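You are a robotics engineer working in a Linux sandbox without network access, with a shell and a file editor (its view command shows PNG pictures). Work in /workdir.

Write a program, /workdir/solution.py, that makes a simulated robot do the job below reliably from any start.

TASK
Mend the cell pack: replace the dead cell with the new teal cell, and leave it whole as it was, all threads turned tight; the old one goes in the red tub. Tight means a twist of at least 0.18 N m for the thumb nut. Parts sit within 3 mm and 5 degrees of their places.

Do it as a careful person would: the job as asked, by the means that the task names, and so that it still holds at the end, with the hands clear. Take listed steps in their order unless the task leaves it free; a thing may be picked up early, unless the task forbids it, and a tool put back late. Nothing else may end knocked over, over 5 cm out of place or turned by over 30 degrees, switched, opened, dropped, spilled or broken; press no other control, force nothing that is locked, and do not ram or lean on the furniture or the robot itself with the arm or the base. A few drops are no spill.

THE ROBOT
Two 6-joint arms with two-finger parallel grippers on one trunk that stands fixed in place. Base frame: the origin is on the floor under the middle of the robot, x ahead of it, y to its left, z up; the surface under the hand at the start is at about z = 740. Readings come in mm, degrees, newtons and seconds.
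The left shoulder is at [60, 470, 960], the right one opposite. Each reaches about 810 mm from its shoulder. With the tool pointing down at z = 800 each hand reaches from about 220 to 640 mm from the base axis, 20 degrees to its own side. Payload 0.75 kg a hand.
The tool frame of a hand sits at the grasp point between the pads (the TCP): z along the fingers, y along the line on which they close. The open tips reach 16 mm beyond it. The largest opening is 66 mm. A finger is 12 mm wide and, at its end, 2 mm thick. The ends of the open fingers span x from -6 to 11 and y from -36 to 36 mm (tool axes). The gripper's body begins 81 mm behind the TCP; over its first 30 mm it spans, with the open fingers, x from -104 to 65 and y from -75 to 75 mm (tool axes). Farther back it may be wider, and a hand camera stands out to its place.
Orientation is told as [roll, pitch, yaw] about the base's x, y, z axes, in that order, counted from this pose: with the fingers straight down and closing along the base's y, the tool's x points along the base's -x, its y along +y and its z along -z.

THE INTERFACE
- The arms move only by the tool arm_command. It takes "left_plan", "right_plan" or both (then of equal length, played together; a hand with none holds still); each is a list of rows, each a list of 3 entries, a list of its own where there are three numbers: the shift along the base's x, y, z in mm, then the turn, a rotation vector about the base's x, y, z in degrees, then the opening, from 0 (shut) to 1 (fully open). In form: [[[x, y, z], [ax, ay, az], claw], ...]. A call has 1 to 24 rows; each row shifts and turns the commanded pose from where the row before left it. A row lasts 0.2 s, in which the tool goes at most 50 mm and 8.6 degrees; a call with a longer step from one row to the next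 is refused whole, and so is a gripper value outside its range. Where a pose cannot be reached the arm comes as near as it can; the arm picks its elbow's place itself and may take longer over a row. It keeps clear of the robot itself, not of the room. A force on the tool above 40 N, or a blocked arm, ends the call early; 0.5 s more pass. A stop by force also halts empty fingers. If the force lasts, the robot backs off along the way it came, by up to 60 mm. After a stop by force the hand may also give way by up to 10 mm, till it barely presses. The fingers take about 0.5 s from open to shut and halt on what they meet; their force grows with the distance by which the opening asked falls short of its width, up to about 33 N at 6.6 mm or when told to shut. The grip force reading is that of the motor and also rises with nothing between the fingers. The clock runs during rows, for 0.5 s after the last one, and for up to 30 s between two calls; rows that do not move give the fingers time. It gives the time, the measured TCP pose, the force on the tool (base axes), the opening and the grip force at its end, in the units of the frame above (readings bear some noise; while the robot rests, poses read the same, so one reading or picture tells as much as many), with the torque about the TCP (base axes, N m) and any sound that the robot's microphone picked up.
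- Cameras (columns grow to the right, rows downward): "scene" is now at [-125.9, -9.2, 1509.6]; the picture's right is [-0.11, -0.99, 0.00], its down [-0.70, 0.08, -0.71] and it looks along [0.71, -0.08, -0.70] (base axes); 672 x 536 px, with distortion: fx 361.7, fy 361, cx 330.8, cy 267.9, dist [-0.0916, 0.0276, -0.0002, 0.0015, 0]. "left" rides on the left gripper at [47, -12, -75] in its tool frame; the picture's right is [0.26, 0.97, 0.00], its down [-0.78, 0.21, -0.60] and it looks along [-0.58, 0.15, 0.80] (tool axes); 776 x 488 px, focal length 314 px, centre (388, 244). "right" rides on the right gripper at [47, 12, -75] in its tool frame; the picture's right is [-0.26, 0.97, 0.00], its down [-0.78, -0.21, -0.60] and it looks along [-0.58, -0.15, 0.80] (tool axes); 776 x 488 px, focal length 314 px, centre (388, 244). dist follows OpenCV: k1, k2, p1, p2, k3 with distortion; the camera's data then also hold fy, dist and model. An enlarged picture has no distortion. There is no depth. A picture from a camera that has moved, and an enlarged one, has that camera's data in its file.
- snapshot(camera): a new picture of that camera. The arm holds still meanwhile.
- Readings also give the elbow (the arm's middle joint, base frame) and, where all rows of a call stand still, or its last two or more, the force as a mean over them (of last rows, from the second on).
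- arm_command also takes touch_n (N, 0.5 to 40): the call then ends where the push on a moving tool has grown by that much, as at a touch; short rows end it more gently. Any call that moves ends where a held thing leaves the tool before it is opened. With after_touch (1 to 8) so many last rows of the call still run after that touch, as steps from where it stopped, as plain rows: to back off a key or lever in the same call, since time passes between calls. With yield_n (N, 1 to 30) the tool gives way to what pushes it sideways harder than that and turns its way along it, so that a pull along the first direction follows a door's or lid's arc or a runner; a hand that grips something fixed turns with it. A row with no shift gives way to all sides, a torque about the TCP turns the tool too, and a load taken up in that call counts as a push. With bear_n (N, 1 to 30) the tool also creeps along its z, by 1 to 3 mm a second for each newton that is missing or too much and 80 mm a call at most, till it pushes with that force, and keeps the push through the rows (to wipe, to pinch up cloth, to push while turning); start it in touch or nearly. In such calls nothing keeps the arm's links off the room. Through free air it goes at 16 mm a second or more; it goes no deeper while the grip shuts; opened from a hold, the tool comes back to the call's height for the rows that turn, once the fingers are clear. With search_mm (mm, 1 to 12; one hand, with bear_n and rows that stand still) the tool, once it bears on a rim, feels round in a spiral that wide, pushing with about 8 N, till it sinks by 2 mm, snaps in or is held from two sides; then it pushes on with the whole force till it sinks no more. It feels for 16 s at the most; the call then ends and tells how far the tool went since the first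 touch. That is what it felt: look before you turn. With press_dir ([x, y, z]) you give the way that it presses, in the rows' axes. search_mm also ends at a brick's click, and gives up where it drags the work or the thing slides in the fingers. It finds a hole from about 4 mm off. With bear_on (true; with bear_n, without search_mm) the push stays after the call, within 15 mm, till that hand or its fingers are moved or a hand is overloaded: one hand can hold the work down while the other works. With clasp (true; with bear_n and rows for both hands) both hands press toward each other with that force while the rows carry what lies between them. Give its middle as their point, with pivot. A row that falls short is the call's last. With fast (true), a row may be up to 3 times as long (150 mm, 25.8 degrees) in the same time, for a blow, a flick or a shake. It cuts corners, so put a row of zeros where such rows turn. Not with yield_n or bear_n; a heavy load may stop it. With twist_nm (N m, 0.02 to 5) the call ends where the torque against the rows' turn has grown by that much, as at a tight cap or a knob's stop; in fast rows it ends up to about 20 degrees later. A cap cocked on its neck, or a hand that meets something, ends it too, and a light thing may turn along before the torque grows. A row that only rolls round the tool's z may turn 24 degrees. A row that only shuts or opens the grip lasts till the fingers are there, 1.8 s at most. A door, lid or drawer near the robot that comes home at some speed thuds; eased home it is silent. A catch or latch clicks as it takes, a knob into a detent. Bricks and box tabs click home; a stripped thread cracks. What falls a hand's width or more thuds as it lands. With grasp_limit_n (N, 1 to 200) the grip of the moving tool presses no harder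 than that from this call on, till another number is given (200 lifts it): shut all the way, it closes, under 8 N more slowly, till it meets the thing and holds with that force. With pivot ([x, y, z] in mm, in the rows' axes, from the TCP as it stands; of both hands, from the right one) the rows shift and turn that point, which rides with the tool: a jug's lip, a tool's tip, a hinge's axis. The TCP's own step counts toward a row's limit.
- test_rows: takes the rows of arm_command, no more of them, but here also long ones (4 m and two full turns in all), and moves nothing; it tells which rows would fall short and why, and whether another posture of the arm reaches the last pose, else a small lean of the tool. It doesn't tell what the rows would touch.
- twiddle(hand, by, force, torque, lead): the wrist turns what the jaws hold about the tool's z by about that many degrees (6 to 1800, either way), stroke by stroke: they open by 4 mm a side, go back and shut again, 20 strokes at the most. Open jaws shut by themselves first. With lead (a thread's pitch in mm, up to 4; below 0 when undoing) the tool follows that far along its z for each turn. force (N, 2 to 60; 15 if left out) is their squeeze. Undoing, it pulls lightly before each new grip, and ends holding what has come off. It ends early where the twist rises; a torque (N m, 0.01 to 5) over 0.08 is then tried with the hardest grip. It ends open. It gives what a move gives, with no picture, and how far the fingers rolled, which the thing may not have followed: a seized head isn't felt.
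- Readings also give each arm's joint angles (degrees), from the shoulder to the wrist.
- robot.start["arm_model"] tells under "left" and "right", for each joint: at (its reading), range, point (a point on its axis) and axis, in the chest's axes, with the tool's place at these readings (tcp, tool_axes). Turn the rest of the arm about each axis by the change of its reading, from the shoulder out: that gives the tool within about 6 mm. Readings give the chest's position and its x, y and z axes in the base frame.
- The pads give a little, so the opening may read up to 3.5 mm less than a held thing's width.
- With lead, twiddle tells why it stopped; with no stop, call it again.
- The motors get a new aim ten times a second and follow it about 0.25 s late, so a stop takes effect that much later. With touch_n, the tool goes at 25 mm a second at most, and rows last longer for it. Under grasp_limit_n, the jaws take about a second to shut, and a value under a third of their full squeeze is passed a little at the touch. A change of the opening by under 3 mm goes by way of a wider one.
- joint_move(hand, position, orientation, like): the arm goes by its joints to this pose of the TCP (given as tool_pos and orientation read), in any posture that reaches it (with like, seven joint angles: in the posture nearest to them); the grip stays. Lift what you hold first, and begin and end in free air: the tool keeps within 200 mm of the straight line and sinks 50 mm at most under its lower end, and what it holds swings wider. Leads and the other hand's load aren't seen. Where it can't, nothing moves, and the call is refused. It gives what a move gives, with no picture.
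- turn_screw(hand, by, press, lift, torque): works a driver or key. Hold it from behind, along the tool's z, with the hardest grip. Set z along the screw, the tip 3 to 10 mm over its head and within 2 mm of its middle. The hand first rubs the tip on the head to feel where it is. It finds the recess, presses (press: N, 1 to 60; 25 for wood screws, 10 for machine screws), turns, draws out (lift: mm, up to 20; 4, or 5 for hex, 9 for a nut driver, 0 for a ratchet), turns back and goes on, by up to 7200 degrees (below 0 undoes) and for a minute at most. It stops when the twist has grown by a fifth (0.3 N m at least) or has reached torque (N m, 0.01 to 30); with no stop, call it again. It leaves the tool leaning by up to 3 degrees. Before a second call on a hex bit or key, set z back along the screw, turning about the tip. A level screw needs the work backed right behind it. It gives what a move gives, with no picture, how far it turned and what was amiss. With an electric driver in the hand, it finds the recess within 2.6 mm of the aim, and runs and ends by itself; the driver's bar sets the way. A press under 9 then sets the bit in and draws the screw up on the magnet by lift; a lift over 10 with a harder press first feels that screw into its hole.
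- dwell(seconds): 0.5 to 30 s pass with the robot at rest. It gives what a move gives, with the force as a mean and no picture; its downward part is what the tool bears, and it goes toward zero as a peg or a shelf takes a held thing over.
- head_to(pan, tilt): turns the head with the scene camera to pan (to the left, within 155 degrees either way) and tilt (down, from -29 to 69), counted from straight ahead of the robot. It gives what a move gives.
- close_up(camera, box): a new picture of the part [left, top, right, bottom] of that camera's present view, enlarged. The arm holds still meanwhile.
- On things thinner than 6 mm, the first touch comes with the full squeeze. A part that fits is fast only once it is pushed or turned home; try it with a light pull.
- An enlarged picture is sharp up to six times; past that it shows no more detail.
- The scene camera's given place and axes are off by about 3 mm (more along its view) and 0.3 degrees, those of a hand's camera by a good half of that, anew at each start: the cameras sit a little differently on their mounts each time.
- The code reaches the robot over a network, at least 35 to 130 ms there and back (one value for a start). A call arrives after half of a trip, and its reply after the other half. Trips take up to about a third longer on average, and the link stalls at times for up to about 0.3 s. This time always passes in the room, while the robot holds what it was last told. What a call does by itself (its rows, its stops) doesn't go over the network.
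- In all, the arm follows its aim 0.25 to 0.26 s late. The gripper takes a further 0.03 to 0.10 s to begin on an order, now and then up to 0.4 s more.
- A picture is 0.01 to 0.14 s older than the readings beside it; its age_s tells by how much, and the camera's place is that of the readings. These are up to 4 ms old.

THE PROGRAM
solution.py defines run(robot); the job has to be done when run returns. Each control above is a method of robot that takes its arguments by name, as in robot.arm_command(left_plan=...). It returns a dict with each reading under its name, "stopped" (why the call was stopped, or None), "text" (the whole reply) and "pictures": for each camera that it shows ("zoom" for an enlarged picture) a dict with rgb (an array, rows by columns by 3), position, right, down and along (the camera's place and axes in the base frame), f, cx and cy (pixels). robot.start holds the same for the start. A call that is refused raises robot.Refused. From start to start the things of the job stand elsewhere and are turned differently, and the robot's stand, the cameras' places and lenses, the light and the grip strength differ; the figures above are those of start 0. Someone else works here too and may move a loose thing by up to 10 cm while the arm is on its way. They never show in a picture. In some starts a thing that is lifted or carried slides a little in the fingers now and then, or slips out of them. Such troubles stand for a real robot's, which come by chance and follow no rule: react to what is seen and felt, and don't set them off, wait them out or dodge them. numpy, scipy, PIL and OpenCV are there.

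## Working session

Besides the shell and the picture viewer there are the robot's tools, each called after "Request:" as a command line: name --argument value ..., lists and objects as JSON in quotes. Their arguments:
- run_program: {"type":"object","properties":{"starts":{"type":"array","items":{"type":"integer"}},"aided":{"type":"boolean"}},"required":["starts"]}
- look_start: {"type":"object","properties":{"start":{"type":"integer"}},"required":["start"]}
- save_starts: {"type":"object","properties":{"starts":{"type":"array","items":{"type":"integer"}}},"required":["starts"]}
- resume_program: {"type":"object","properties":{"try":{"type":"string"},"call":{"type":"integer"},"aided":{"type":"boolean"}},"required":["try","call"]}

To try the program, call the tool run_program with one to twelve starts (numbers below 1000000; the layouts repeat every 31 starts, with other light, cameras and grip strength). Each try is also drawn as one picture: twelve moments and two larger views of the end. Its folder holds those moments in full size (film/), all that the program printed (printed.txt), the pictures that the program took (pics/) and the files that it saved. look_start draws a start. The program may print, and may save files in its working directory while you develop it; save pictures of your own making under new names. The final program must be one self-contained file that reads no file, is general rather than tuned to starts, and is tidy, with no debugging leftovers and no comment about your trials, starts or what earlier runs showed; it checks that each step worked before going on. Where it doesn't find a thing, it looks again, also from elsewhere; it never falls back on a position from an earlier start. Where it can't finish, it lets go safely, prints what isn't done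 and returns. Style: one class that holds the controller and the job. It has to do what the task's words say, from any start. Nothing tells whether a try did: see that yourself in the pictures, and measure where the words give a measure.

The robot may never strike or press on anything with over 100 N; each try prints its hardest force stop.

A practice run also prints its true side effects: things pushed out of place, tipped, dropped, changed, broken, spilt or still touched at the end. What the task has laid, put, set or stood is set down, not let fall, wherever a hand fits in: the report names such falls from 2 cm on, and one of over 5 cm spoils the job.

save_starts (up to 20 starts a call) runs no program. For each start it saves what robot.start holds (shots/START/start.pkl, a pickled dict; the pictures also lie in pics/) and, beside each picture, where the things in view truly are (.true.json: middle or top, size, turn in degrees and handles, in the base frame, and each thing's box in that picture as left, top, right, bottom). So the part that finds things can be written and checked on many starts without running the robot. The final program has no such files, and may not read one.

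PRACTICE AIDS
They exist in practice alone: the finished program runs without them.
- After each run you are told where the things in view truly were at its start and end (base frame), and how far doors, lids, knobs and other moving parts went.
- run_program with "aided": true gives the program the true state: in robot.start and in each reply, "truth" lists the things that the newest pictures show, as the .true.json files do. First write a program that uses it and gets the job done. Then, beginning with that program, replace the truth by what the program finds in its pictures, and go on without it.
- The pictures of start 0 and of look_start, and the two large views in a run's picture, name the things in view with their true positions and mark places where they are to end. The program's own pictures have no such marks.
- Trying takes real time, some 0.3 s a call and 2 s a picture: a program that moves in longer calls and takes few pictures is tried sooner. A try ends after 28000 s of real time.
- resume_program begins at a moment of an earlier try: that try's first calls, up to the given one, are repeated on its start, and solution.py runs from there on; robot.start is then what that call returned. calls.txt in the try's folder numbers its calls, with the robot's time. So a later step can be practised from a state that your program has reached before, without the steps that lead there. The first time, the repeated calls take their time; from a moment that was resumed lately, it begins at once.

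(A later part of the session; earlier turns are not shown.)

```bash
cd /workdir && cat src/d_state.py src/d_then_find.py
```

```text
class Mender:
    """The controller and the job."""

    def __init__(self, robot):
        self.robot = robot
        self.reading = robot.start
        self.state, self.doubt, self.slots = np.zeros(0), np.zeros((0, 0)), {}
        self.things = {}
        self.arms = {}
        self.head = None                    # the head camera's latest whole picture
        self.ground = self.unseen = None    # where the table is free, and where it lies hidden
        self.clutter = None                 # what else may stand on it
        self.reserved = {}                  # the places kept free for the long parts
        self.home = None                    # where the pack was found
        self.main = None                    # the hand that works on the pack
        self.places = {"board": pose((0, 0, 78)), "cover": pose((0, 0, 88)),
                       **{nut: pose((x, 0, 97)) for nut, x in zip(NUTS, POSTS)}}
        self.forget("scene", [4, 4, 6, 0.35, 0.35, 0.35])
        for hand in HANDS:
            self.add_arm(hand)

    # ------------------------------------------------------------ what is known

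    def forget(self, key, spread):
        """Make a part of the filter's state unknown to within this spread, adding it if it is new."""
        if key not in self.slots:
            self.slots[key] = np.arange(len(spread)) + len(self.state)
            self.state = np.pad(self.state, (0, len(spread)))
            self.doubt = np.pad(self.doubt, (0, len(spread)))
        slot = self.slots[key]
        self.state[slot] = self.doubt[slot] = self.doubt[:, slot] = 0
        self.loosen(key, spread)

    def covariance(self, key, spread):
        """A thing's spread is given in the base's axes."""
        axes = np.kron(np.eye(2), self.where(key)[:3, :3]) if key in self.things else np.eye(len(spread))
        return axes.T * np.square(spread) @ axes

    def loosen(self, key, spread):
        """Grow less sure of a part of the state."""
        self.doubt[np.ix_(self.slots[key], self.slots[key])] += self.covariance(key, spread)

    def add_arm(self, hand):
        start = self.robot.start
        model = start["arm_model"][hand]
        chest = pose(start["chest position"])
        chest[:3, :3] = np.array(start["chest axes"]).T
        tool = pose(model["tcp"])
        tool[:3, :3] = Rotation.from_matrix(np.array(model["tool_axes"]).T).as_matrix()
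        axes = np.array(model["axis"])[JOINTS] @ chest[:3, :3].T
        zero = np.array(model["at"])[JOINTS]
        self.arms[hand] = arm = SimpleNamespace(
            axes=axes / norm(axes, axis=1, keepdims=True), points=apply(chest, np.array(model["point"])[JOINTS]),
            shoulder=apply(chest, model["point"][1]), limits=np.array(model["range"])[JOINTS],
            zero=zero, tool=chest @ tool, angles=zero, aim=zero, offset=np.zeros(6), claw=1.0,
            unsure=np.diag(np.square([0.5] * 6 + REBASED)),
            sense=-np.sign(axes[0, 2]), sent=raised(tool_at(start[hand + "_tool_pos"], 0), 10),
            mount=inv(self.read_tool(hand)) @ self.camera_pose(start["pictures"][hand]))
        self.forget((hand, "joints"), [2, 1.5, 2, 4, 3, 3])
        self.forget((hand, "sag"), [0.5, 0.5, 0.3, 0.3])
        self.forget((hand, "stand"), [1, 1, 1.5, 0.2, 0.2, 0.01])
        self.forget((hand, "mount"), [2, 2, 2, 0.2, 0.2, 0.2])
        self.forget((hand, "drift"), DRIFT)
        # The joints' errors turn the hand by degrees, but shift it by millimetres only.
        rates = self.rates(lambda: self.where(hand))[:3]
        shared = self.doubt @ rates.T
        self.doubt -= shared @ inv(rates @ shared + 36 * np.eye(3)) @ shared.T

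    def read_tool(self, hand):
        tool = pose(self.reading[hand + "_tool_pos"])
        tool[:3, :3] = Rotation.from_euler("xyz", self.reading[hand + "_orientation"], degrees=True).as_matrix()
        return tool @ pose(turn=(0, 180, 0))

    @staticmethod
    def camera_pose(picture):
        camera = pose(picture["position"])
        axes = np.array([picture["right"], picture["down"], picture["along"]]).T
        camera[:3, :3] = Rotation.from_matrix(axes).as_matrix()
        return camera

    def chain(self, hand, angles):
        """The tool's pose by the robot's own model, and its rates for each joint."""
        arm = self.arms[hand]
        link, axes, points = np.eye(4), [], []
        for axis, point, angle in zip(arm.axes, arm.points, angles - arm.zero):
            axes.append(link[:3, :3] @ axis)
            points.append(apply(link, point))
            joint = pose(turn=axis * angle)
            joint[:3, 3] = point - joint[:3, :3] @ point
            link = link @ joint
        tool, axes = link @ arm.tool, np.array(axes)
        return tool, np.hstack([np.radians(np.cross(axes, tool[:3, 3] - points)), axes]).T

    def true_tool(self, hand, angles):
        """Where the tool truly is at these readings, and its rates for each joint."""
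        errors = {key: self.state[self.slots[hand, key]] for key in ("joints", "sag", "stand", "drift")}
        levers = np.degrees(self.chain(hand, angles)[1][2, 1:5]) / (400, 400, 200, 200)
        tool, rates = self.chain(hand, angles + errors["joints"] + np.r_[0, errors["sag"] * levers, 0])
        shoulder = self.arms[hand].shoulder
        return pose(shoulder) @ nudge(errors["stand"]) @ pose(-shoulder) @ tool @ nudge(errors["drift"]), rates

    def where(self, name):
        """The pose of a hand or a thing."""
        if name is None:
            return np.eye(4)
        if name in HANDS:
            return self.true_tool(name, self.arms[name].angles)[0]
        thing = self.things[name]
        return self.where(thing.on) @ thing.pose @ nudge(self.state[self.slots[name]])

    def note(self, name, on, place, spread, solids=None):
        """Record that a thing is on the table (None), on the pack or in a hand, at a pose relative to it."""
        self.things[name] = SimpleNamespace(on=on, pose=place, solids=KINDS[name].solids if solids is None else solids)
        self.forget(name, spread)

    def hand_over(self, name, to, spread):
        self.note(name, to, inv(self.where(to)) @ self.where(name), spread)

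    def held(self, hand):
        return next((name for name, thing in self.things.items() if thing.on == hand), None)

    def off_place(self, name):
        """How far a part is from its place on the pack."""
        return own_gap(self.where(name), self.where("pack") @ self.places[name])

    def rates(self, measure):
        """How a pose changes, in its own axes, with each number of the state."""
        back, rates = inv(measure()), np.zeros((6, len(self.state)))
        for i in range(len(self.state)):
            self.state[i] += 1e-3
            change = back @ measure()
            self.state[i] -= 1e-3
            rates[:3, i] = change[:3, 3] * 1e3
            rates[3:, i] = np.degrees([change[2, 1], change[0, 2], change[1, 0]]) * 1e3
        return rates

    # ------------------------------------------------------------ looking

    def look(self, camera, box=None):
        """A picture, made ready for fitting."""
        if box is None:
            picture = self.robot.snapshot(camera=camera)["pictures"][camera]
        else:
            picture = self.robot.close_up(camera=camera, box=[int(side) for side in box])["pictures"]["zoom"]
        return self.make_view(camera, picture)

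    def zoom(self, point, width):
        """An enlarged picture from the head, so many mm wide at this point."""
        head = self.head
        ahead = apply(inv(self.camera_pose(head)), point)
        lens = np.array([[head["f"], 0, head["cx"]], [0, head.get("fy", head["f"]), head["cy"]], [0, 0, 1]])
        bend = np.array(head.get("dist", [0] * 5), float)
        spot = cv2.projectPoints(ahead[None], np.zeros(3), np.zeros(3), lens, bend)[0][0, 0]
        size = np.array(head["rgb"].shape[1::-1])
        half = size / 2 * np.clip(head["f"] * width / norm(ahead) / size[0], 1 / 6, 1)
        spot = np.clip(spot, half, size - half)
        return self.look("scene", np.r_[spot - half, spot + half])

    def turn_head(self, pan, down):
        self.take(self.robot.head_to(pan=float(pan), tilt=float(down)))
        self.head = self.robot.snapshot(camera="scene")["pictures"]["scene"]
        self.loosen("scene", [1, 1, 1, 0.1, 0.1, 0.1])

    def make_view(self, camera, picture):
        rgb = np.asarray(picture["rgb"], np.float32)
        view = SimpleNamespace(camera=camera, given=self.camera_pose(picture), f=picture["f"],
                               centre=np.array([picture["cx"], picture["cy"]]) - 0.5,
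                               smooth=cv2.GaussianBlur(rgb, (0, 0), 0.8), hidden=np.zeros(rgb.shape[:2], np.uint8))
        if "dist" in picture:
            lens = np.array([[view.f, 0, view.centre[0]], [0, picture["fy"], view.centre[1]], [0, 0, 1]])
            ideal = np.array([[view.f, 0, view.centre[0]], [0, view.f, view.centre[1]], [0, 0, 1]])
            view.smooth = cv2.undistort(view.smooth, lens, np.array(picture["dist"], float), None, ideal)
        if camera in HANDS:
            tool = inv(self.eye(view)) @ self.where(camera)
            for hull in FINGER_HULLS:
                for corners in on_fingers(hull, self.reading[camera + "_opening"]):
                    spots = pixels(view, apply(tool, corners)).astype(np.int32)
                    cv2.fillConvexPoly(view.hidden, cv2.convexHull(spots), 1)
            view.hidden = cv2.dilate(view.hidden, np.ones((11, 11), np.uint8))
        return view

    def eye(self, view):
        """The true pose of the camera that has just taken this view."""
        if view.camera == "scene":
            return view.given @ nudge(self.state[self.slots["scene"]])
        hand = view.camera
        return self.where(hand) @ nudge(self.state[self.slots[hand, "mount"]]) @ self.arms[hand].mount

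    def learn(self, view, name, trace, least, stray=None):
        """Fit an outline; if at least this share of it matches, the state takes the result in.

        `stray` is the spread by which the thing may have been moved unnoticed.
        """
        def measure():
            return inv(self.eye(view)) @ self.where(name)

        rates = self.rates(measure)
        floor = np.diag(np.square(FIT_FLOOR))
        doubts = [rates @ self.doubt @ rates.T + floor]
        doubts += [doubts[0] + self.covariance(name, stray)] if stray else []
        result = fit(view, measure(), doubts, trace) or SimpleNamespace(merit=0, share=0)
        if result.share < least:
            return result
        if result.doubt is not doubts[0]:
            self.loosen(name, stray)
        shared, doubt = self.doubt @ rates.T, result.doubt
        gain, kept = shared @ inv(doubt), floor @ inv(doubt) @ own_gap(result.frame, measure())
        for _ in range(3):
            self.state += shared @ np.linalg.solve(doubt - 0.99 * floor, own_gap(result.frame, measure()) - kept)
        self.doubt -= gain @ (doubt - inv(inv(doubt) + result.knowledge)) @ gain.T
        self.doubt = (self.doubt + self.doubt.T) / 2
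        return result

    def tracer(self, view, name):
        """A function that gives the outline of a thing, with all that is on it, for a pose and spacing."""
        back, eye = inv(self.where(name)), inv(self.eye(view))
        own, others = [], []
        for other, thing in self.things.items():
            if name in (other, thing.on):
                own.append((back @ self.where(other), thing.solids))
            else:
                others.append((eye @ self.where(other), thing.solids))
        return lambda frame, spacing: outline(view, frame, own, others, spacing)

    def see(self, view, name, least=0.5, stray=None):
        """Whether the thing shows near where it is expected; what is known of it is brought up to date."""
        return self.learn(view, name, self.tracer(view, name), least, stray).share >= least

    def see_fingers(self, view):
        """Learn from the fingers' outlines how the camera sits on the hand."""
        opening = self.reading[view.camera + "_opening"]
        lines = np.concatenate(on_fingers(FINGER_LINES, opening))
        insides = np.repeat(on_fingers(np.array([PAD, 3, 0]), opening), 20 * len(FINGER_LINES), 0)
        points = np.concatenate([np.linspace(a, b, 20) for a, b in lines])
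        directions = np.repeat(lines[:, 1] - lines[:, 0], 20, 0)
        keys = colour_key(np.array([COLOUR["black"]]), np.array([COLOUR["steel"]])).repeat(len(points), 0)

        def trace(frame, _):
            normals = across(view, frame, points, directions)
            outward = pixels(view, apply(frame, points)) - pixels(view, apply(frame, insides))
            normals *= np.sign((normals * outward).sum(1, keepdims=True))
            return SimpleNamespace(points=points, normals=normals, keys=keys)

        self.learn(view, view.camera, trace, 0.7)


    # ------------------------------------------------------------ finding

    def covered(self, view):
        """Where the known things cover the picture."""
        mask, eye = np.zeros(view.hidden.shape, np.uint8), inv(self.eye(view))
        for name, thing in self.things.items():
            frame = eye @ self.where(name)
            for solid in thing.solids:
                ahead = apply(frame, cloud([solid], 4 if solid[0] else 300))
                if ahead[:, 2].min() > 20:
                    cv2.fillConvexPoly(mask, cv2.convexHull(pixels(view, ahead).round().astype(np.int32)), 1)
        return morph(mask, cv2.MORPH_DILATE, 2) > 0

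    def guesses(self, view, name):
        """For each patch of a thing's colour and size, the poses that it may have; the likeliest first."""
        eye, found = self.eye(view), []
        unexplained = ~self.covered(view)
        for rank, (colour, middle, length, width) in enumerate(KINDS[name].patches):
            for spots in blobs(coloured(view, colour) & unexplained):
                rays, poses, misfit = sight_lines(view, spots) @ eye[:3, :3].T, [], np.inf
                for rest in KINDS[name].rests:
                    at = apply(rest, middle)
                    flat = eye[:2, 3] + rays[:, :2] * (TABLE + at[2] - eye[2, 3]) / np.minimum(rays[:, 2:], -0.01)
                    centre, sides, angle = cv2.minAreaRect(flat.astype(np.float32))
                    angle += 90 * (sides[1] > sides[0])
                    turns = (0, 90) if name == "tub" else (0, 180)
                    poses += [yawed(angle + turn, centre + (TABLE,)) @ pose(-at * (1, 1, 0)) @ rest for turn in turns]
                    misfit = norm(np.log((np.sort(sides) + 1) / (width, length)))
                if misfit < 0.75 and 200 < poses[0][0, 3] < 850:
                    found.append((misfit + 0.5 * rank, poses))
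        return [poses for _, poses in sorted(found, key=lambda guess: guess[0])]

    def recognise(self, view, name):
        """Look closely at all that may be the thing in this view; whether it was found."""
        spread = [7, 7, 4 if name == "new cell" else 0.01, 0.01, 0.01, 5]
        self.things.pop(name, None)
        loaded = {other: self.things.pop(other) for other in list(self.things) if self.things[other].on == name}
        guesses = self.guesses(view, name)
        self.things.update(loaded)
        for poses in guesses[:5]:
            close = self.zoom(poses[0][:3, 3] + (0, 0, 30), 330) if view.camera == "scene" else view
            merits = []
            for place in poses:
                self.note(name, None, place, spread)
                result = self.learn(close, name, self.tracer(close, name), np.inf)
                merits.append(result.merit * result.share)
            self.note(name, None, poses[int(np.argmax(merits))], spread)
            if self.see(close, name, 0.55):
                return True
        self.note(name, None, pose(), spread)
        return False

    def find(self, name):
        """Search the table for a thing: with the head from several angles, then with a hand."""
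        for hand in HANDS[::-1]:
            self.park(hand)
        for pan, width in ((16, 1150), (0, 700), (32, 700), (-25, 1150)):
            self.turn_head(pan, 50)
            if self.recognise(self.zoom(apply(self.camera_pose(self.head), (0, 0, 1000)), width), name):
                return
        for hand, bearing in itertools.product(HANDS, (20, 45, 0, 65)):
            shoulder = self.arms[hand].shoulder
            bearing *= -np.sign(shoulder[1])
            self.travel(hand, yawed(bearing, shoulder) @ tool_at((440, 0, 0), 0))
            if self.recognise(self.look(hand), name):
                return
            self.park(hand)
        raise RuntimeError("the %s is nowhere to be seen" % name)

    def on_map(self, view, image, height=0):
        """What a picture has at each square of the map, so far above the table."""
        ahead = apply(inv(self.eye(view)), MAP + (0, 0, height))
        seen, values = in_sight(view, ahead), np.zeros((len(MAP),) + image.shape[2:], image.dtype)
        values[seen] = image[tuple(pixels(view, ahead[seen]).round().astype(int).T[::-1])]
        return values

    def bare_table(self, view):
        """Where a picture shows bare table or known things, where it shows known things, and where it is even."""
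        logs = np.log(view.smooth + 10)
        even = morph(logs.mean(2), cv2.MORPH_GRADIENT, 1) < 0.07
        known = morph(self.covered(view), cv2.MORPH_DILATE, 4) > 0
        around = (norm(MAP - self.where("pack")[:3, 3], axis=1) < 170) & self.on_map(view, even & ~known)
        tones = cv2.GaussianBlur(logs - np.median(self.on_map(view, logs)[around], 0), (0, 0), 1)
        bare = even & (norm(tones - tones.mean(2, keepdims=True), axis=2) < 0.065) & (tones.mean(2) > -0.6)
        return larger(morph(~larger(~(bare | known), 90), cv2.MORPH_OPEN, 2), 3000), known, even

    def map_table(self):
        """Map from the head where the table is free or hidden, and how high all else on it can be."""
        view = self.zoom(self.where("pack")[:3, 3], 1200)
        bare, known, even = self.bare_table(view)
        self.ground = self.on_map(view, bare)
        self.unseen = self.on_map(view, known) & (self.obstacles().query(MAP, distance_upper_bound=15)[0] > 14)
        level = bare | larger(morph(~larger(~even, 90), cv2.MORPH_OPEN, 10), 5000)
        standing, points = np.ones(len(MAP), bool), []
        for height in range(0, 260, 10):
            standing &= self.on_map(view, ~level, height)
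            points.append(MAP[standing] + (0, 0, height))
        self.clutter = cKDTree(np.concatenate(points))

    def map_hidden(self, view):
        bare, known, _ = self.bare_table(view)
        self.unseen &= ~self.on_map(view, bare & ~known)

    def tealness(self, view):
        """For each socket, the evidence that its cell is teal."""
        eye = inv(self.eye(view))
        bodies = [(eye @ self.where(name), thing.solids) for name, thing in self.things.items()]
        scores = []
        for x in SOCKETS:
            axis = apply(eye @ self.where("pack"), np.linspace((x, 0, 0), (x, 0, 78), 80))
            depth, colour = cast(bodies, axis)
            hits = apply(inv(eye @ self.where("pack")), axis * np.minimum(depth, 2)[:, None])
            shows = in_sight(view, axis) & (colour == COLOUR["teal"]).all(1) & (np.abs(hits[:, 0] - x) < 10)
            red, green, _ = np.log(sample(view.smooth, pixels(view, axis)) + 10).T
            scores.append(list((green - red)[shows]))
        return scores

    def confirm(self, view, name):
        """Bring the place of a thing up to date; the head looks if this view does not show it."""
        before, stray, least = self.where(name), NUDGED, 0.5
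        if self.things[name].on == "pack":
            self.confirm(view, "pack")
            before, stray, least = self.where(name), [1, 1, 4, 1, 2, 0], 0.4
        else:
            self.loosen(name, [1, 1, 0, 0, 0, 0.5])
        seen = self.see(view, name, least, stray) or self.see(self.zoom(before[:3, 3], 400), name, least, stray)
        if not seen or norm(gap(self.where(name), before)[:3]) > 18:
            raise Mishap("the %s is not where it was" % name, name)

    def check_grip(self, view, name):
        """Measure how a thing now sits in the fingers."""
        self.loosen(name, [1, 1, 1, 2, 2, 2])
        self.see(view, name, stray=SLIPPED)
```

```bash
cd /workdir && cat src/e_move.py src/f_plan.py
```

```text
    # ------------------------------------------------------------ moving

    def take(self, reading):
        """Take in the readings that a call gave back."""
        self.reading = reading
        for hand, arm in self.arms.items():
            angles = np.array(reading[hand + "_joint angles"])[JOINTS]
            tool, rates = self.chain(hand, angles)
            # The tool's pose is read more finely than the joints are.
            angles = angles + np.linalg.solve(rates.T @ rates + np.eye(6), rates.T @ gap(self.read_tool(hand), tool))
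            keep = np.exp(-norm(angles - arm.angles) / 40)
            slot = self.slots[hand, "drift"]
            self.state[slot] *= keep
            self.doubt[slot] *= keep
            self.doubt[:, slot] *= keep
            self.loosen((hand, "drift"), DRIFT * np.sqrt(1 - keep ** 2))
            arm.angles = angles
        return reading

    def solve(self, hand, goal, angles=None):
        """The joint readings that put the tool truly at the goal, or None if it is out of reach."""
        arm = self.arms[hand]
        angles = arm.angles if angles is None else angles
        for _ in range(30):
            tool, rates = self.true_tool(hand, angles)
            miss = gap(goal, tool)
            if norm(miss) < 0.02:
                within = (angles > arm.limits[:, 0] + 1).all() and (angles < arm.limits[:, 1] - 1).all()
                return angles if within else None
            step = np.linalg.solve(rates.T @ rates + 1e-3 * np.eye(6), rates.T @ miss)
            angles = angles + step * min(1, 25 / np.abs(step).max())
        return None

    def command(self, hand, aims, **options):
        """Send the motors' aims, one row each, dividing steps that are too long; whether all rows ran."""
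        arm = self.arms[hand]
        longest = 3 if options.get("fast") else 1
        ends = [arm.aim]
        for aim in aims:
            step = gap(self.chain(hand, aim)[0], self.chain(hand, ends[-1])[0])
            parts = int(max(norm(step[:3]) / 45, norm(step[3:]) / 8, abs(aim[5] - ends[-1][5]) / 8) / longest) + 1
            ends += list(np.linspace(ends[-1], aim, parts + 1)[1:])
        for first in range(1, len(ends), 24):
            rows = []
            for arm.aim in ends[first:first + 24]:
                step = gap(self.chain(hand, arm.aim)[0], arm.sent)
                shift, turn = step[:3].round(1), step[3:].round(2)
                arm.sent[:3, :3] = pose(turn=turn)[:3, :3] @ arm.sent[:3, :3]
                arm.sent[:3, 3] += shift
                rows.append([shift.tolist(), turn.tolist(), float(arm.claw)])
            stopped = self.take(self.robot.arm_command(**{hand + "_plan": rows}, **options))["stopped"]
            if stopped:
                arm.aim = arm.angles + self.trailing(hand, arm.angles)[0]
                arm.sent = self.chain(hand, arm.aim)[0]
                arm.unsure += np.diag(np.square([0] * 6 + REBASED))
            name = self.held(hand)
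            if name and self.reading[hand + "_opening"] < 8:
                self.hand_over(name, None, [5] * 6)
                raise Mishap("the %s has slipped from the fingers" % name, name)
            if stopped and "torque grew" in stopped:
                return False
            if stopped:
                raise Mishap("the %s arm was %s" % (hand, stopped))
        return True

    def trailing(self, hand, angles):
        """By how much the joints trail their aims: the steady part, and the part that opposes their way."""
        reach = -np.degrees(self.chain(hand, angles)[1][2, 1]) / 400
        shoulder = np.eye(6)[1]
        return self.arms[hand].offset - 1.25 * reach * shoulder, SLACK + 0.85 * reach * shoulder

    def lag(self, hand):
        arm = self.arms[hand]
        return arm.aim - self.trailing(hand, arm.angles)[0] - arm.angles

    def follow(self, hand, path, free=True, **options):
        """Lead the joints along a path, each aim ahead by what friction holds that joint back."""
        arm = self.arms[hand]
        start = before = arm.angles
        slack = self.trailing(hand, start)[1]
        lead, aims = np.clip(self.lag(hand), -slack, slack), []
        for angles in path:
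            steady, slack = self.trailing(hand, angles)
            lead = np.where(np.abs(angles - before) > 0.02, slack * np.sign(angles - before), lead)
            aims.append(angles + steady + lead)
            before = angles
        done = self.command(hand, aims + aims[-1:], **options)
        if done and free:
            self.adapt(hand, self.lag(hand) - lead, np.abs(arm.angles - start) > 0.4)
        return done

    def adapt(self, hand, surplus, moved):
        """Put what the moved joints trail too much down to their offsets and to the error of the aim."""
        arm = self.arms[hand]
        tool, rates = self.chain(hand, arm.angles)
        effects = np.c_[np.eye(6), inv(rates)[:, :3], inv(rates)[:, 3:] @ tool[:3, :3]]
        arm.unsure += np.diag([0.06] * 9 + [0.01] * 3) ** 2
        shared = arm.unsure @ effects[moved].T
        gain = shared @ inv(effects[moved] @ shared + 0.3 ** 2 * np.eye(moved.sum()))
        change = gain @ np.clip(surplus, -1.5, 1.5)[moved]
        arm.unsure -= gain @ shared.T
        arm.offset, arm.aim = arm.offset + change[:6], arm.aim - effects[:, 6:] @ change[6:]
        arm.sent = self.chain(hand, arm.aim)[0]

    def line(self, hand, goals, step):
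        """The joints' path for straight moves of the tool to a goal, or through several, in steps of so many mm."""
        start, path, angles = self.where(hand), [], None
        for goal in np.reshape(goals, (-1, 4, 4)):
            way = gap(goal, start)
            for share in np.linspace(0, 1, int(max(norm(way[:3]) / step, norm(way[3:]) / min(step, 7))) + 2)[1:]:
                between = pose(turn=share * way[3:]) @ start
                between[:3, 3] = start[:3, 3] + share * way[:3]
                angles = self.solve(hand, between, angles)
                if angles is None:
                    raise Mishap("the %s hand cannot reach its goal" % hand)
                path.append(angles)
            start = goal
        return path

    def move(self, hand, goal, step=25, **options):
        return self.follow(hand, self.line(hand, goal, step), **options)

    def settle(self, hand, goal, within=1.0, beyond=TIP, weights=np.diag([1, 1, 0.6, 0.6, 0.6, 1]), tries=10):
        """Edge the tool toward the goal till the weighted miss of a point so far beyond the TCP is small.

        A joint that breaks loose stops a little at random, so only those move that do more good than harm.
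        """
        arm = self.arms[hand]
        for left in range(tries, -1, -1):
            tool, rates = self.true_tool(hand, arm.angles)
            miss = weights @ gap(goal @ pose((0, 0, beyond)), tool @ pose((0, 0, beyond)))
            if norm(miss) < within * (1.5 - 0.5 * left / tries) or not left:
                return
            rates[:3] += np.cross(np.radians(rates[3:].T), beyond * tool[:3, 2]).T
            rates = weights @ rates
            steps = [np.linalg.solve((rates * use).T @ (rates * use) + 0.02 * np.eye(6), (rates * use).T @ miss)
                     for use in itertools.product((1, 0), repeat=6) if any(use)]
            step = min(steps, key=lambda s: np.hypot(norm(miss - rates @ s), norm(rates * SCATTER * (s != 0))))
            steady, slack = self.trailing(hand, arm.angles)
            way = np.sign(step)
            aim = arm.angles + steady + step + way * slack
            run_up = aim - way * (np.abs(step) < 0.4) * (2 * slack + np.abs(step) + 0.6)
            start = arm.angles
            self.command(hand, [run_up] * 2 + [aim] * 2)
            self.adapt(hand, start + step - arm.angles, way != 0)

    def grip(self, hand, opening, **options):
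        """Set the jaws to this opening; gives the opening that they come to."""
        arm = self.arms[hand]
        arm.claw = min(opening / SPAN, 1)
        self.command(hand, [arm.aim] * 2, **options)
        return self.reading[hand + "_opening"]

    def roll(self, hand, opening, to, rows, **options):
        """Set the jaws, then turn the last joint alone to this angle (anticlockwise from above is up)."""
        arm = self.arms[hand]
        arm.claw = opening / SPAN
        return self.command(hand, np.linspace(arm.aim, np.r_[arm.aim[:5], to * arm.sense], rows), fast=True, **options)

    def load(self, hand):
        """The points of what a hand holds, in the tool's frame."""
        name = self.held(hand)
        return apply(inv(self.where(hand)) @ self.where(name), KINDS[name].points) if name else np.zeros((0, 3))

    def rise(self, hand):
        top = aloft(self.where(hand), self.load(hand))
        if top[2, 3] > self.where(hand)[2, 3] + 6:
            self.move(hand, top, 15)

    def travel(self, hand, goal):
        """Rise above all things and swing over to the goal, staying that high."""
        self.rise(hand)
        start, load = self.arms[hand].angles, self.load(hand)
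        goal = aloft(goal, load)
        end = self.solve(hand, goal, self.posture(hand, goal)[0])
        if end is None:
            raise Mishap("the %s hand cannot reach its goal" % hand)
        path = []
        for angles in np.linspace(start, end, int(np.abs((end - start) / (4, 4, 5, 7, 7, 7)).max()) + 3)[1:]:
            higher = self.solve(hand, aloft(self.true_tool(hand, angles)[0], load), angles)
            path.append(angles if higher is None else higher)
        self.follow(hand, path)

    def park(self, hand):
        shoulder = self.arms[hand].shoulder
        goal = tool_at(shoulder + (200, 90 * np.sign(shoulder[1]), 110), 0)
        if norm(gap(goal, self.where(hand))) > 30:
            self.travel(hand, goal)

    # ------------------------------------------------------------ planning

    def reach(self, points, hand=None):
        """How far points lie from a shoulder, seen from above."""
        return norm(points[..., :2] - self.arms[hand or self.main].shoulder[:2], axis=-1)

    def posture(self, hand, tool):
        """Roughly the joint angles for a pose, with the elbow up, and how far the wrist is from the shoulder."""
        wrist = apply(tool, (0, 0, -WRIST)) - self.arms[hand].shoulder
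        rise = np.degrees(np.arcsin(wrist[2] / norm(wrist)))
        bend = np.degrees(np.arccos(min(norm(wrist) / 606, 0.99)))
        forearm = (yawed(heading(wrist)) @ pose(turn=(0, bend - rise, 0)))[:3, :3]
        (across_x, across_y, ahead), (_, _, aside), (_, _, up) = forearm.T @ tool[:3, :3]
        hand_joints = np.degrees([np.arctan2(-aside, -up), np.arccos(ahead), np.arctan2(-across_y, -across_x)])
        angles = np.r_[-heading(wrist), 79 - rise - bend, 11 + 2 * bend, hand_joints]
        angles[[0, 3, 5]] *= self.arms[hand].sense
        return angles, norm(wrist)

    def obstacles(self, *ignored):
        """The points of the known things on the table, but for these and what is on them."""
        points = [apply(self.where(name), cloud(thing.solids)) for name, thing in self.things.items()
                  if name not in ignored and thing.on not in ignored + HANDS]
        return cKDTree(np.concatenate(points + [np.zeros((1, 3))]))

    def strain(self, hand, name, place, hold, obstacles):
        """How awkward it is to grip or release a thing at a place and to rise from there; inf if it can't be."""
        tool, cost = place @ hold, 0
        for stop in (tool, aloft(tool, apply(inv(hold), KINDS[name].points[::7]))):
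            angles, stretch = self.posture(hand, stop)
            if stretch > STRETCH or not 20 < angles[4] < 115 or abs(angles[3]) > 100 or abs(angles[5]) > 162:
                return np.inf
            if angles[1] > 60 and self.solve(hand, raised(stop, -15), angles) is None:
                return np.inf
            cost += excess(angles[1], 60, 7)
            cost += excess(stretch, 545, 40) + excess(-angles[4], -40, 25) + (angles[3] / 60) ** 2
        fingers = apply(tool, np.concatenate(on_fingers(FINGER, KINDS[name].girth + 22)))
        palm = apply(tool, PALM)
        if fingers[:, 2].min() < TABLE or palm[:, 2].min() < TABLE + 22:
            return np.inf
        known, vague = (min(tree.query(np.r_[fingers, palm], distance_upper_bound=25)[0].min(), 25)
                        for tree in (obstacles, self.clutter))
        cost += (angles[5] / 160) ** 2 + excess(-known, -25, 10) + excess(-vague, -25, 20)
        return cost if known > 4 else np.inf

    def best_grip(self, hand, name, holds, then=None):
        """The easiest of these ways to grip a thing, with its cost; `then` is its next place, on the pack."""
        obstacles, later = self.obstacles(name, self.things[name].on or name), self.obstacles(name, "pack")
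        here = self.where(name)
        here = raised(here, max(TABLE - apply(here, KINDS[name].points)[:, 2].min(), 0))
        options = [(0 if then is None else self.strain(hand, name, then, hold, later), hold) for hold in holds]
        return cheapest(options, lambda hold: self.strain(hand, name, here, hold, obstacles))

    def room(self, name):
        """A function that tells how far points are from all but the table that is free for this thing."""
        free = self.ground.reshape(MAP_SHAPE) & (morph(self.unseen.reshape(MAP_SHAPE), cv2.MORPH_OPEN, 2) == 0)
        free = np.pad(free[1:-1, 1:-1], 1)

        def squares(points):
            index = np.clip(((points - MAP[0])[..., :2] / MAP_STEP).round(), 0, np.array(MAP_SHAPE) - 1)
            return index[..., 0].astype(int), index[..., 1].astype(int)

        kept = [apply(place, KINDS[other].points) for other, place in self.reserved.items() if other != name]
        free[squares(np.concatenate(kept + [self.obstacles(name).data]))] = False
        distance = MAP_STEP * cv2.distanceTransform(free.astype(np.uint8), cv2.DIST_L2, 5)
        return lambda points: distance[squares(points)]

    def best_spot(self, hand, name, hold):
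        """The best free place on the table for a thing that is held so, with its cost."""
        room, obstacles, options = self.room(name), self.obstacles(name), []
        grid = np.mgrid[200:800:15, -800:800:15, TABLE:TABLE + 1].reshape(3, -1).T
        grid = grid[(room(grid) > 20) & (self.reach(grid) > 300)]
        costs = (excess(np.abs(self.reach(grid) - 440), 50, 40) + 10 * (self.reach(grid) > HANDY + 25)
                 + norm(grid - self.where("pack")[:3, 3], axis=1) / 400)
        for yaw in range(0, 360, 15):
            margins = room(grid[:, None] + apply(yawed(yaw), cloud(KINDS[name].solids, 12))).min(1)
            options += [(cost + excess(-margin, -40, 15), (yaw, point))
                        for cost, margin, point in zip(costs, margins, grid) if margin > 12]

        def extra(option):
            tips = apply(yawed(*option) @ hold, np.array(on_fingers(np.array([0, 5, TIP]), KINDS[name].girth + 22)))
            return self.strain(hand, name, yawed(*option), hold, obstacles) if room(tips).min() > 4 else np.inf

        cost, option = cheapest(options, extra)
        return cost, option and yawed(*option)

    def best_in_tub(self, hand, name):
        """The pose, in the tub's frame, in which the held cell touches the floor and lies flattest."""
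        tub, hold, options = self.where("tub"), inv(self.where(name)) @ self.where(hand), []
        bearing = heading(tub[:3, 3] - self.arms[hand].shoulder)
        for turn, lean in itertools.product(range(-40, 41, 10), range(0, 76, 3)):
            lying = inv(tub) @ tool_at((0, 0, 0), bearing + turn, lean) @ inv(hold)
            along = yawed(heading(lying[:3, 2]))[:3, 0]
            lying[:2, 3] = -30 * along[:2]
            lying = raised(lying, 4 - apply(lying, KINDS[name].points)[:, 2].min())
            fall = apply(lying, (0, 0, 32.5))[2] - 13
            for x, y in itertools.product(range(-24, 25, 8), repeat=2):
                margin = ((58, 48) - np.abs((x, y)) - 35 * np.abs(along[:2]) - 9 * np.abs(along[1::-1])).min()
                if margin > 3:
                    options.append((excess(fall, 8, 6) + excess(-margin, -12, 7), pose((x, y, 0)) @ lying))
        obstacles = self.obstacles(name)
        return cheapest(options, lambda place: self.strain(hand, name, tub @ place, hold, obstacles))[1]

    def best_for_pack(self):
        """The nearest place for the pack at which both nuts are handy, with free table all the way there."""
        here, room, options = self.where("pack"), self.room("pack"), []
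        plate = cloud([block("plate", 116, 40, 0, 0)], 12)
        shifts = np.mgrid[-180:181:10, -180:181:10, :1].reshape(3, -1).T
        for turn in range(-40, 41, 10):
            far = self.reach(shifts[:, None] + apply(here @ yawed(turn), [(x, 0, 0) for x in POSTS])).max(1)
            margins = [room(share * shifts[:, None] + apply(here @ yawed(share * turn), plate)).min(1)
                       for share in (0, 0.25, 0.5, 0.75, 1)]
            costs = (excess(far, HANDY - 10, 25) + norm(shifts, axis=1) / 80 + abs(turn) / 40
                     + excess(-margins[-1], -25, 15) + 1.5 * (shifts.any(1) | bool(turn)))
            passable = np.min(margins, 0) >= np.minimum(margins[0], 12)
            options += [(cost, (turn, shift)) for cost, shift in zip(costs[passable], shifts[passable])]
        turn, shift = min(options, key=lambda pair: pair[0])[1]
        return pose(shift) @ here @ yawed(turn)
```

```bash
cd /workdir && cat src/g_handle.py src/h_job.py
```

```text
    # ------------------------------------------------------------ handling

    def look_at(self, hand, point, turn=0):
        """A picture of a point from a hand above it, or as near as the hand comes, turned by so much."""
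        shoulder = self.arms[hand].shoulder
        yaw = heading(point - shoulder) + turn
        spot = apply(yawed(yaw, point), (-55, 0, 0))
        spot = shoulder + (spot - shoulder) * min(1, HANDY / self.reach(spot, hand))
        short = norm((point - spot)[:2]) - 55
        self.travel(hand, tool_at((*spot[:2], CEILING + 35), heading(point - spot), min(short / 8, 25)))
        return self.look(hand)

    def bringing(self, hand, place):
        """The tool's pose that brings the held thing to this place."""
        return place @ inv(self.where(self.held(hand))) @ self.where(hand)

    def approach(self, hand, name, hold):
        """Bring the open jaws round a thing."""
        if hold is None:
            raise RuntimeError("the %s cannot be gripped where it is" % name)
        self.grip(hand, KINDS[name].girth + (19 if "cell" in name and self.things[name].on else 22))
        self.travel(hand, self.where(name) @ hold)
        if self.where(hand)[2, 3] > (self.where(name) @ hold)[2, 3] + 55:
            self.confirm(self.look(hand), self.things[name].on or name)
            self.move(hand, raised(self.where(name) @ hold, 35), 20)
        self.confirm(self.look(hand), name)
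        goal = self.where(name) @ hold
        if norm(gap(goal, self.where(hand))[:2]) > 6:
            self.move(hand, raised(goal, 30), 8)
        self.move(hand, raised(goal, 1), 8)
        self.settle(hand, goal, 1.2)

    def seize(self, hand, name):
        if abs(self.grip(hand, 0) - KINDS[name].girth) > 3.5:
            raise Mishap("the jaws have missed the %s" % name)

    def pick(self, hand, name, hold):
        """Take a thing from the table, or draw it straight up off the pack."""
        self.approach(hand, name, hold)
        self.seize(hand, name)
        guided = self.things[name].on == "pack"
        self.hand_over(name, hand, [1] * 6)
        if guided:
            self.move(hand, raised(self.where(hand), 58 if "cell" in name else 36), 4, free=False)
        self.rise(hand)
        self.check_grip(self.look(hand), name)

    def let_go(self, hand, onto):
        """Open the jaws and draw them up off the thing."""
        self.relax(hand)
        self.hand_over(self.held(hand), onto, [1] * 6)
        self.grip(hand, self.reading[hand + "_opening"] + 17)
        self.move(hand, raised(self.where(hand), 35), 8)

    def put_down(self, hand, place):
        """Lower the held thing, from above its place, till it rests there, and let go."""
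        self.move(hand, raised(self.bringing(hand, place), 25), 20)
        self.check_grip(self.look(hand), self.held(hand))
        goal = self.bringing(hand, place)
        self.move(hand, raised(goal, 8), 6)
        self.settle(hand, raised(goal, 8), 3)
        self.move(hand, raised(goal, -3), 2.5, free=False)
        self.let_go(hand, None)

    def lay_aside(self, hand):
        """Set the held thing down on a free part of the table."""
        name = self.held(hand)
        place = self.best_spot(hand, name, inv(self.where(name)) @ self.where(hand))[1]
        if place is None:
            raise RuntimeError("there is no room for the %s" % name)
        self.travel(hand, self.bringing(hand, place))
        self.put_down(hand, place)
        rest = self.where(name)
        self.note(name, None, yawed(heading(rest[:3, 0]), (*rest[:2, 3], TABLE)), [1, 1, 0.1, 0.1, 0.1, 1])
        self.confirm(self.look(hand), name)

    def rub(self, hand, goal, radius):
        """Lead the tool round the goal in a widening spiral, and back to it."""
        spiral = [pose(yawed(50 * i)[:3, 0] * radius * (i + 8) / 28) @ goal for i in range(21)]
        path = [self.solve(hand, stop) for stop in spiral + [goal]]
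        self.follow(hand, [angles for angles in path if angles is not None], free=False)

    def dip(self, hand, goal, beyond, half_length):
        """Pass downward through the goal by the shoulder alone, so that no other joint slips astray."""
        def shouldered(angles, drop):
            return angles + np.eye(6)[1] * drop / -way[2]

        angles = self.line(hand, goal, 25)[-1]
        way = np.radians(np.cross(self.true_tool(hand, angles)[1][3:, 1],
                                  apply(goal, (0, 0, beyond)) - self.arms[hand].shoulder))
        weights = np.diag([1, 1, 0.22, 0.3, 0.3, np.radians(half_length)])
        weights[:2, 2] = -way[:2] / way[2]
        self.settle(hand, self.true_tool(hand, shouldered(angles, -4))[0], 0.55, beyond, weights)
        angles = self.arms[hand].angles
        drop = self.where(hand)[2, 3] - goal[2, 3] + 7
        self.follow(hand, np.linspace(angles, shouldered(angles, drop), 8)[1:], free=False)

    def seat(self, hand, place, entry):
        """Fit the held part to its place on the pack; so far above that place it meets its guide."""
        def goal(height):
            return self.bringing(hand, self.where("pack") @ raised(place, height))

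        def height():
            return self.off_place(name)[2]

        name = self.held(hand)
        half_length = KINDS[name].points[:, 0].max()
        # From right above, a long part would hide the pack from the hand's camera.
        self.travel(hand, goal(entry) @ pose((0, -45 * (half_length > 50), 0)))
        self.confirm(self.look(hand), "pack")
        self.travel(hand, goal(entry))
        for _ in range(6):
            self.move(hand, goal(entry + 6), 10)
            view = self.look(hand)
            self.check_grip(view, name)
            self.see(view, "pack")
            self.dip(hand, goal(entry), self.load(hand)[:, 2].max(), half_length)
            if height() > entry - 3.5:
                self.rub(hand, goal(entry - 4), 5)
            if height() < entry - 3.5:
                break
        else:
            raise Mishap("the %s does not find its seat" % name)
        if name not in NUTS:
            self.move(hand, goal(-4), 3, free=False)
            if height() > 2:
                self.rub(hand, goal(-6), 3)
        self.let_go(hand, "pack")
        self.note(name, "pack", raised(place, max(height(), 0)), [0.6, 0.6, 1.5, 0.6, 0.6, 0.6])
        self.confirm(self.look(hand), name)
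        if not self.is_seated(name):
            raise Mishap("the %s has not gone home" % name)

    def is_seated(self, name):
        return self.things[name].on == "pack" and norm(self.off_place(name)[:3]) < (8.5 if name in NUTS else 2.5)

    def stroke(self, hand, name, height, way, **options):
        """Swing the open jaws back, shut them on a nut so far above its place and turn it by nearly a turn.

        Way 1 undoes the nut and -1 does it up. Gives whether the stroke ran to its end.
        """
        arm = self.arms[hand]
        self.roll(hand, 40, -164 * way, 16)
        over = self.places[name][:3, 3] + (0, 0, 19.5 + height)
        goal = self.where("pack") @ tool_at(over, heading(-(inv(self.where("pack")) @ self.where(hand))[:3, 0]))
        if norm(gap(goal, self.where(hand)) * (1, 1, 0.7, 0.6, 0.6, 0)) > 2.4:
            self.settle(hand, goal, 1.2)
            self.relax(hand)
        else:
            self.command(hand, [arm.aim + 0.6 * (self.line(hand, goal, 25)[-1] - arm.angles)])
        done = self.roll(hand, 0, 164 * way, 24, **options)
        if abs(self.reading[hand + "_opening"] - KINDS[name].girth) > 3.5:
            raise Mishap("the jaws have missed the %s" % name)
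        return done

    def relax(self, hand):
        """Take the lead against friction out of the aims: rolling would shake the arm toward it."""
        arm = self.arms[hand]
        self.command(hand, [arm.angles + self.trailing(hand, arm.angles)[0]])

    # ------------------------------------------------------------ the job's steps

    def survey(self):
        """Find the things of the job and map the table."""
        self.note("pack", None, pose(), [1] * 6)
        self.note("good cells", "pack", pose((0, 0, 13)), [0.01] * 6, row_shape(SOCKETS))
        for name, place in self.places.items():
            self.note(name, "pack", place, [0.01] * 6)
        self.find("pack")
        view = self.zoom(self.where("pack")[:3, 3], 1000)
        for name in ("tub", "new cell"):
            if not self.recognise(view, name):
                self.find(name)
        self.map_table()
        self.main = min(HANDS, key=lambda hand: self.reach(self.where("pack")[:3, 3], hand))

    def inspect_pack(self):
        """Look at the pack from several sides, which calibrates the arm, and pick out the dead cell."""
        evidence = [[] for _ in SOCKETS]
        for x, turn in ((0, 0), (50, 80), (0, 20), (-50, -80)):
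            view = self.look_at(self.main, apply(self.where("pack"), (x, 0, 80)), turn)
            self.see_fingers(view)
            if not self.see(view, "pack"):
                self.confirm(view, "pack")
            self.map_hidden(view)
            evidence = [old + new for old, new in zip(evidence, self.tealness(view))]
        scores = [np.median(values) if len(values) > 8 else np.inf for values in evidence]
        dead = SOCKETS[int(np.argmin(scores))]
        if min(scores) > np.median(scores) - 0.25:
            raise Mishap("no cell looks dead")
        self.places["dead cell"] = self.places["new cell"] = pose((dead, 0, 13))
        self.note("dead cell", "pack", self.places["dead cell"], [0.01] * 6)
        self.things["good cells"].solids = row_shape(x for x in SOCKETS if x != dead)

    def shift_pack(self, place):
        """Slide the whole pack, held by its cover, to this place."""
        hand = self.main
        for _ in range(4):
            if norm(gap(place, self.where("pack"))) < 18:
                return
            others = self.obstacles("pack")
            hold = min(grips("pack"), key=lambda grip: sum(
                self.strain(hand, "pack", stop, grip, others) for stop in (self.where("pack"), place)))
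            self.approach(hand, "pack", hold)
            self.seize(hand, "pack")
            hold = inv(self.where("pack")) @ self.where(hand)
            self.move(hand, raised(place @ hold, 3), 5, free=False)
            self.relax(hand)
            rest = self.where(hand) @ inv(hold)
            self.note("pack", None, yawed(heading(rest[:3, 0]), (*rest[:2, 3], TABLE)), [3, 3, 0.01, 0.01, 0.01, 2])
            self.grip(hand, 52)
            self.rise(hand)
            self.confirm(self.look(hand), "pack")
        raise Mishap("the pack does not slide to its place")

    def bring_pack_near(self):
        self.home = self.where("pack") if self.home is None else self.home
        self.reserved = {}
        self.shift_pack(self.best_for_pack())
        for name in ("cover", "board"):
            place = self.best_spot(self.main, name, grips(name)[0])[1]
            self.reserved.update({} if place is None else {name: place})

    def make_handy(self, name):
        """Have a loose part upright on the table, where the main hand can take it from straight above."""
        for _ in range(4):
            for hand in HANDS:
                if self.held(hand):
                    self.lay_aside(hand)
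                if hand != self.main:
                    self.park(hand)
            if tilt(self.where(name)) < 20 and self.best_grip(self.main, name, grips(name))[0] < 8:
                return
            options = []
            for hand, lean in itertools.product(HANDS, range(-60, 61, 6)):
                cost, hold = self.best_grip(hand, name, grips(name, [lean]))
                options.append((cost + abs(lean) / 40 + 2 * (hand != self.main), (hand, hold)))
            options = [option for option in options if option[0] < np.inf]
            plan = cheapest(options, lambda option: self.best_spot(option[0], name, option[1])[0])[1]
            if plan is None:
                raise RuntimeError("the %s is out of reach" % name)
            hand, hold = plan
            if hand != self.main:
                self.park(self.main)
                self.calibrate(hand)
            self.pick(hand, name, hold)
        raise Mishap("the %s is still hard to get at" % name)

    def calibrate(self, hand):
        for name, turn in (("tub", 0), ("tub", 60), ("pack", 0)):
            view = self.look_at(hand, self.where(name)[:3, 3], turn)
            self.see_fingers(view)
            if not sum(self.see(view, other) for other in ("tub", "pack")):
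                raise Mishap("the %s is not where it was" % name, name)

    def unscrew(self, name):
        """Undo a nut and lift it off its stud, watching that the pack stays behind."""
        def stud():
            return apply(self.where("pack"), self.places[name][:3, 3])

        hand = self.main
        height = self.reach_for_nut(name)
        for count in range(max(round((THREAD + 0.9 - height) / STROKE), 2)):
            self.stroke(hand, name, min(height + STROKE * count, THREAD - 1), 1)
        self.confirm(self.zoom(stud(), 400), "pack")
        low, before = self.where(hand), stud()
        self.move(hand, raised(low, 10), 2.5, free=False)
        self.loosen("pack", [2, 2, 0, 0, 0, 1])
        stays = self.see(self.zoom(stud(), 400), "pack") and norm(stud() - before) < 1.5
        if not stays or self.where(hand)[2, 3] < low[2, 3] + 4:
            self.move(hand, raised(low, -3), 2.5, free=False)
            raise Mishap("the %s is still on its thread" % name)
        self.note(name, hand, inv(grips(name)[0]), [1] * 6)
        self.rise(hand)
        self.roll(hand, 0, 0, 12)
        self.check_grip(self.look(hand), name)

    def reach_for_nut(self, name):
        """Bring the open jaws round a nut on its stud; gives how far it is above its place."""
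        self.loosen(name, [0.3, 0.3, 2, 0, 0, 0])
        self.approach(self.main, name, self.best_grip(self.main, name, grips(name))[1])
        self.relax(self.main)
        return self.off_place(name)[2]

    def take_off(self, name):
        """Take a part off the pack and lay it on the table."""
        if self.things[name].on == "pack" and name in NUTS:
            self.unscrew(name)
        elif self.things[name].on == "pack":
            self.pick(self.main, name, self.best_grip(self.main, name, grips(name))[1])
        if self.held(self.main):
            self.lay_aside(self.main)

    def discard_cell(self):
        """Draw the dead cell out and lay it in the tub."""
        hand, name = self.main, "dead cell"
        if not self.held(hand):
            self.pick(hand, name, self.best_grip(hand, name, grips(name, step=180))[1])
        for _ in range(2):
            self.confirm(self.zoom(self.where("tub")[:3, 3], 330), "tub")
            place = self.best_in_tub(hand, name)
            if place is None:
                raise RuntimeError("the tub is out of reach")
            self.travel(hand, self.bringing(hand, self.where("tub") @ place))
        self.put_down(hand, self.where("tub") @ place)
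        del self.things[name]
        self.rise(hand)
        self.zoom(self.where("tub")[:3, 3], 330)

    def put_on(self, name):
        """Fetch a part from the table and fit it to the pack."""
        hand, place = self.main, self.places[name]
        is_round = KINDS[name].step < 180
        if self.is_seated(name):
            return
        if self.things[name].on not in (hand, "pack"):
            self.make_handy(name)
        if not self.held(hand):
            then = None if is_round else self.where("pack") @ place
            self.pick(hand, name, self.best_grip(hand, name, grips(name), then)[1])
        if is_round:
            hold, others = inv(self.where(name)) @ self.where(hand), self.obstacles("pack")
            yaws = np.array([0, 180]) + 90 * (name in NUTS) - heading(-hold[:3, 0])
            place = min((place @ yawed(yaw) for yaw in yaws),
                        key=lambda turned: self.strain(hand, name, self.where("pack") @ turned, hold, others))
        self.seat(hand, place, (SPACER_TOP if name == "new cell" else STUD_TOP) - place[2, 3])

    def tighten(self, name):
        """Run a nut down till it stiffens; a fresh grip must then soon meet the full twist."""
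        hand, arm = self.main, self.arms[self.main]
        for twist in (0.15, TIGHT, TIGHT, TIGHT):
            height = self.reach_for_nut(name)
            strokes = 0
            while self.stroke(hand, name, max(height - STROKE * strokes - 1, 0), -1, twist_nm=twist):
                strokes += 1
                if strokes > 12:
                    raise Mishap("the %s does not take its thread" % name)
            firm = twist == TIGHT and strokes == 0 and arm.angles[5] * arm.sense > 100
            self.grip(hand, 44)
            self.rise(hand)
            self.note(name, "pack", self.places[name], [0.5, 0.5, 1.5, 0.5, 0.5, 0.5])
            self.confirm(self.look(hand), name)
            if firm and self.off_place(name)[2] < 2:
                return
        raise Mishap("the %s does not get tight" % name)

    def put_pack_back(self):
        self.shift_pack(self.home)

    def persist(self, step, *arguments):
        """Carry out a step, trying again after a mishap."""
        mishap = None
        for _ in range(6):
            try:
                if mishap:
                    self.recover(mishap)
                return step(*arguments)
            except Mishap as trouble:
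                mishap = trouble
                print("%s; trying again" % mishap)
        raise RuntimeError(str(mishap))

    def recover(self, mishap):
        for hand, arm in self.arms.items():
            if not self.held(hand) and arm.claw == 0:
                self.grip(hand, self.reading[hand + "_opening"] + 17)
            self.rise(hand)
        if mishap.lost:
            self.find(mishap.lost)

    def steps(self):
        return [("find the things", self.survey),
                ("pick out the dead cell", self.inspect_pack),
                ("bring the pack within reach", self.bring_pack_near),
                ("bring the new cell within reach", self.make_handy, "new cell"),
                *[("take off the " + name, self.take_off, name) for name in NUTS + ("cover", "board")],
                ("put the dead cell in the tub", self.discard_cell),
                *[("fit the " + name, self.put_on, name) for name in ("new cell", "board", "cover")],
                *[(verb + name, step, name) for name in NUTS
                  for verb, step in (("fit the ", self.put_on), ("tighten the ", self.tighten))],
                ("put the pack back", self.put_pack_back)]
```

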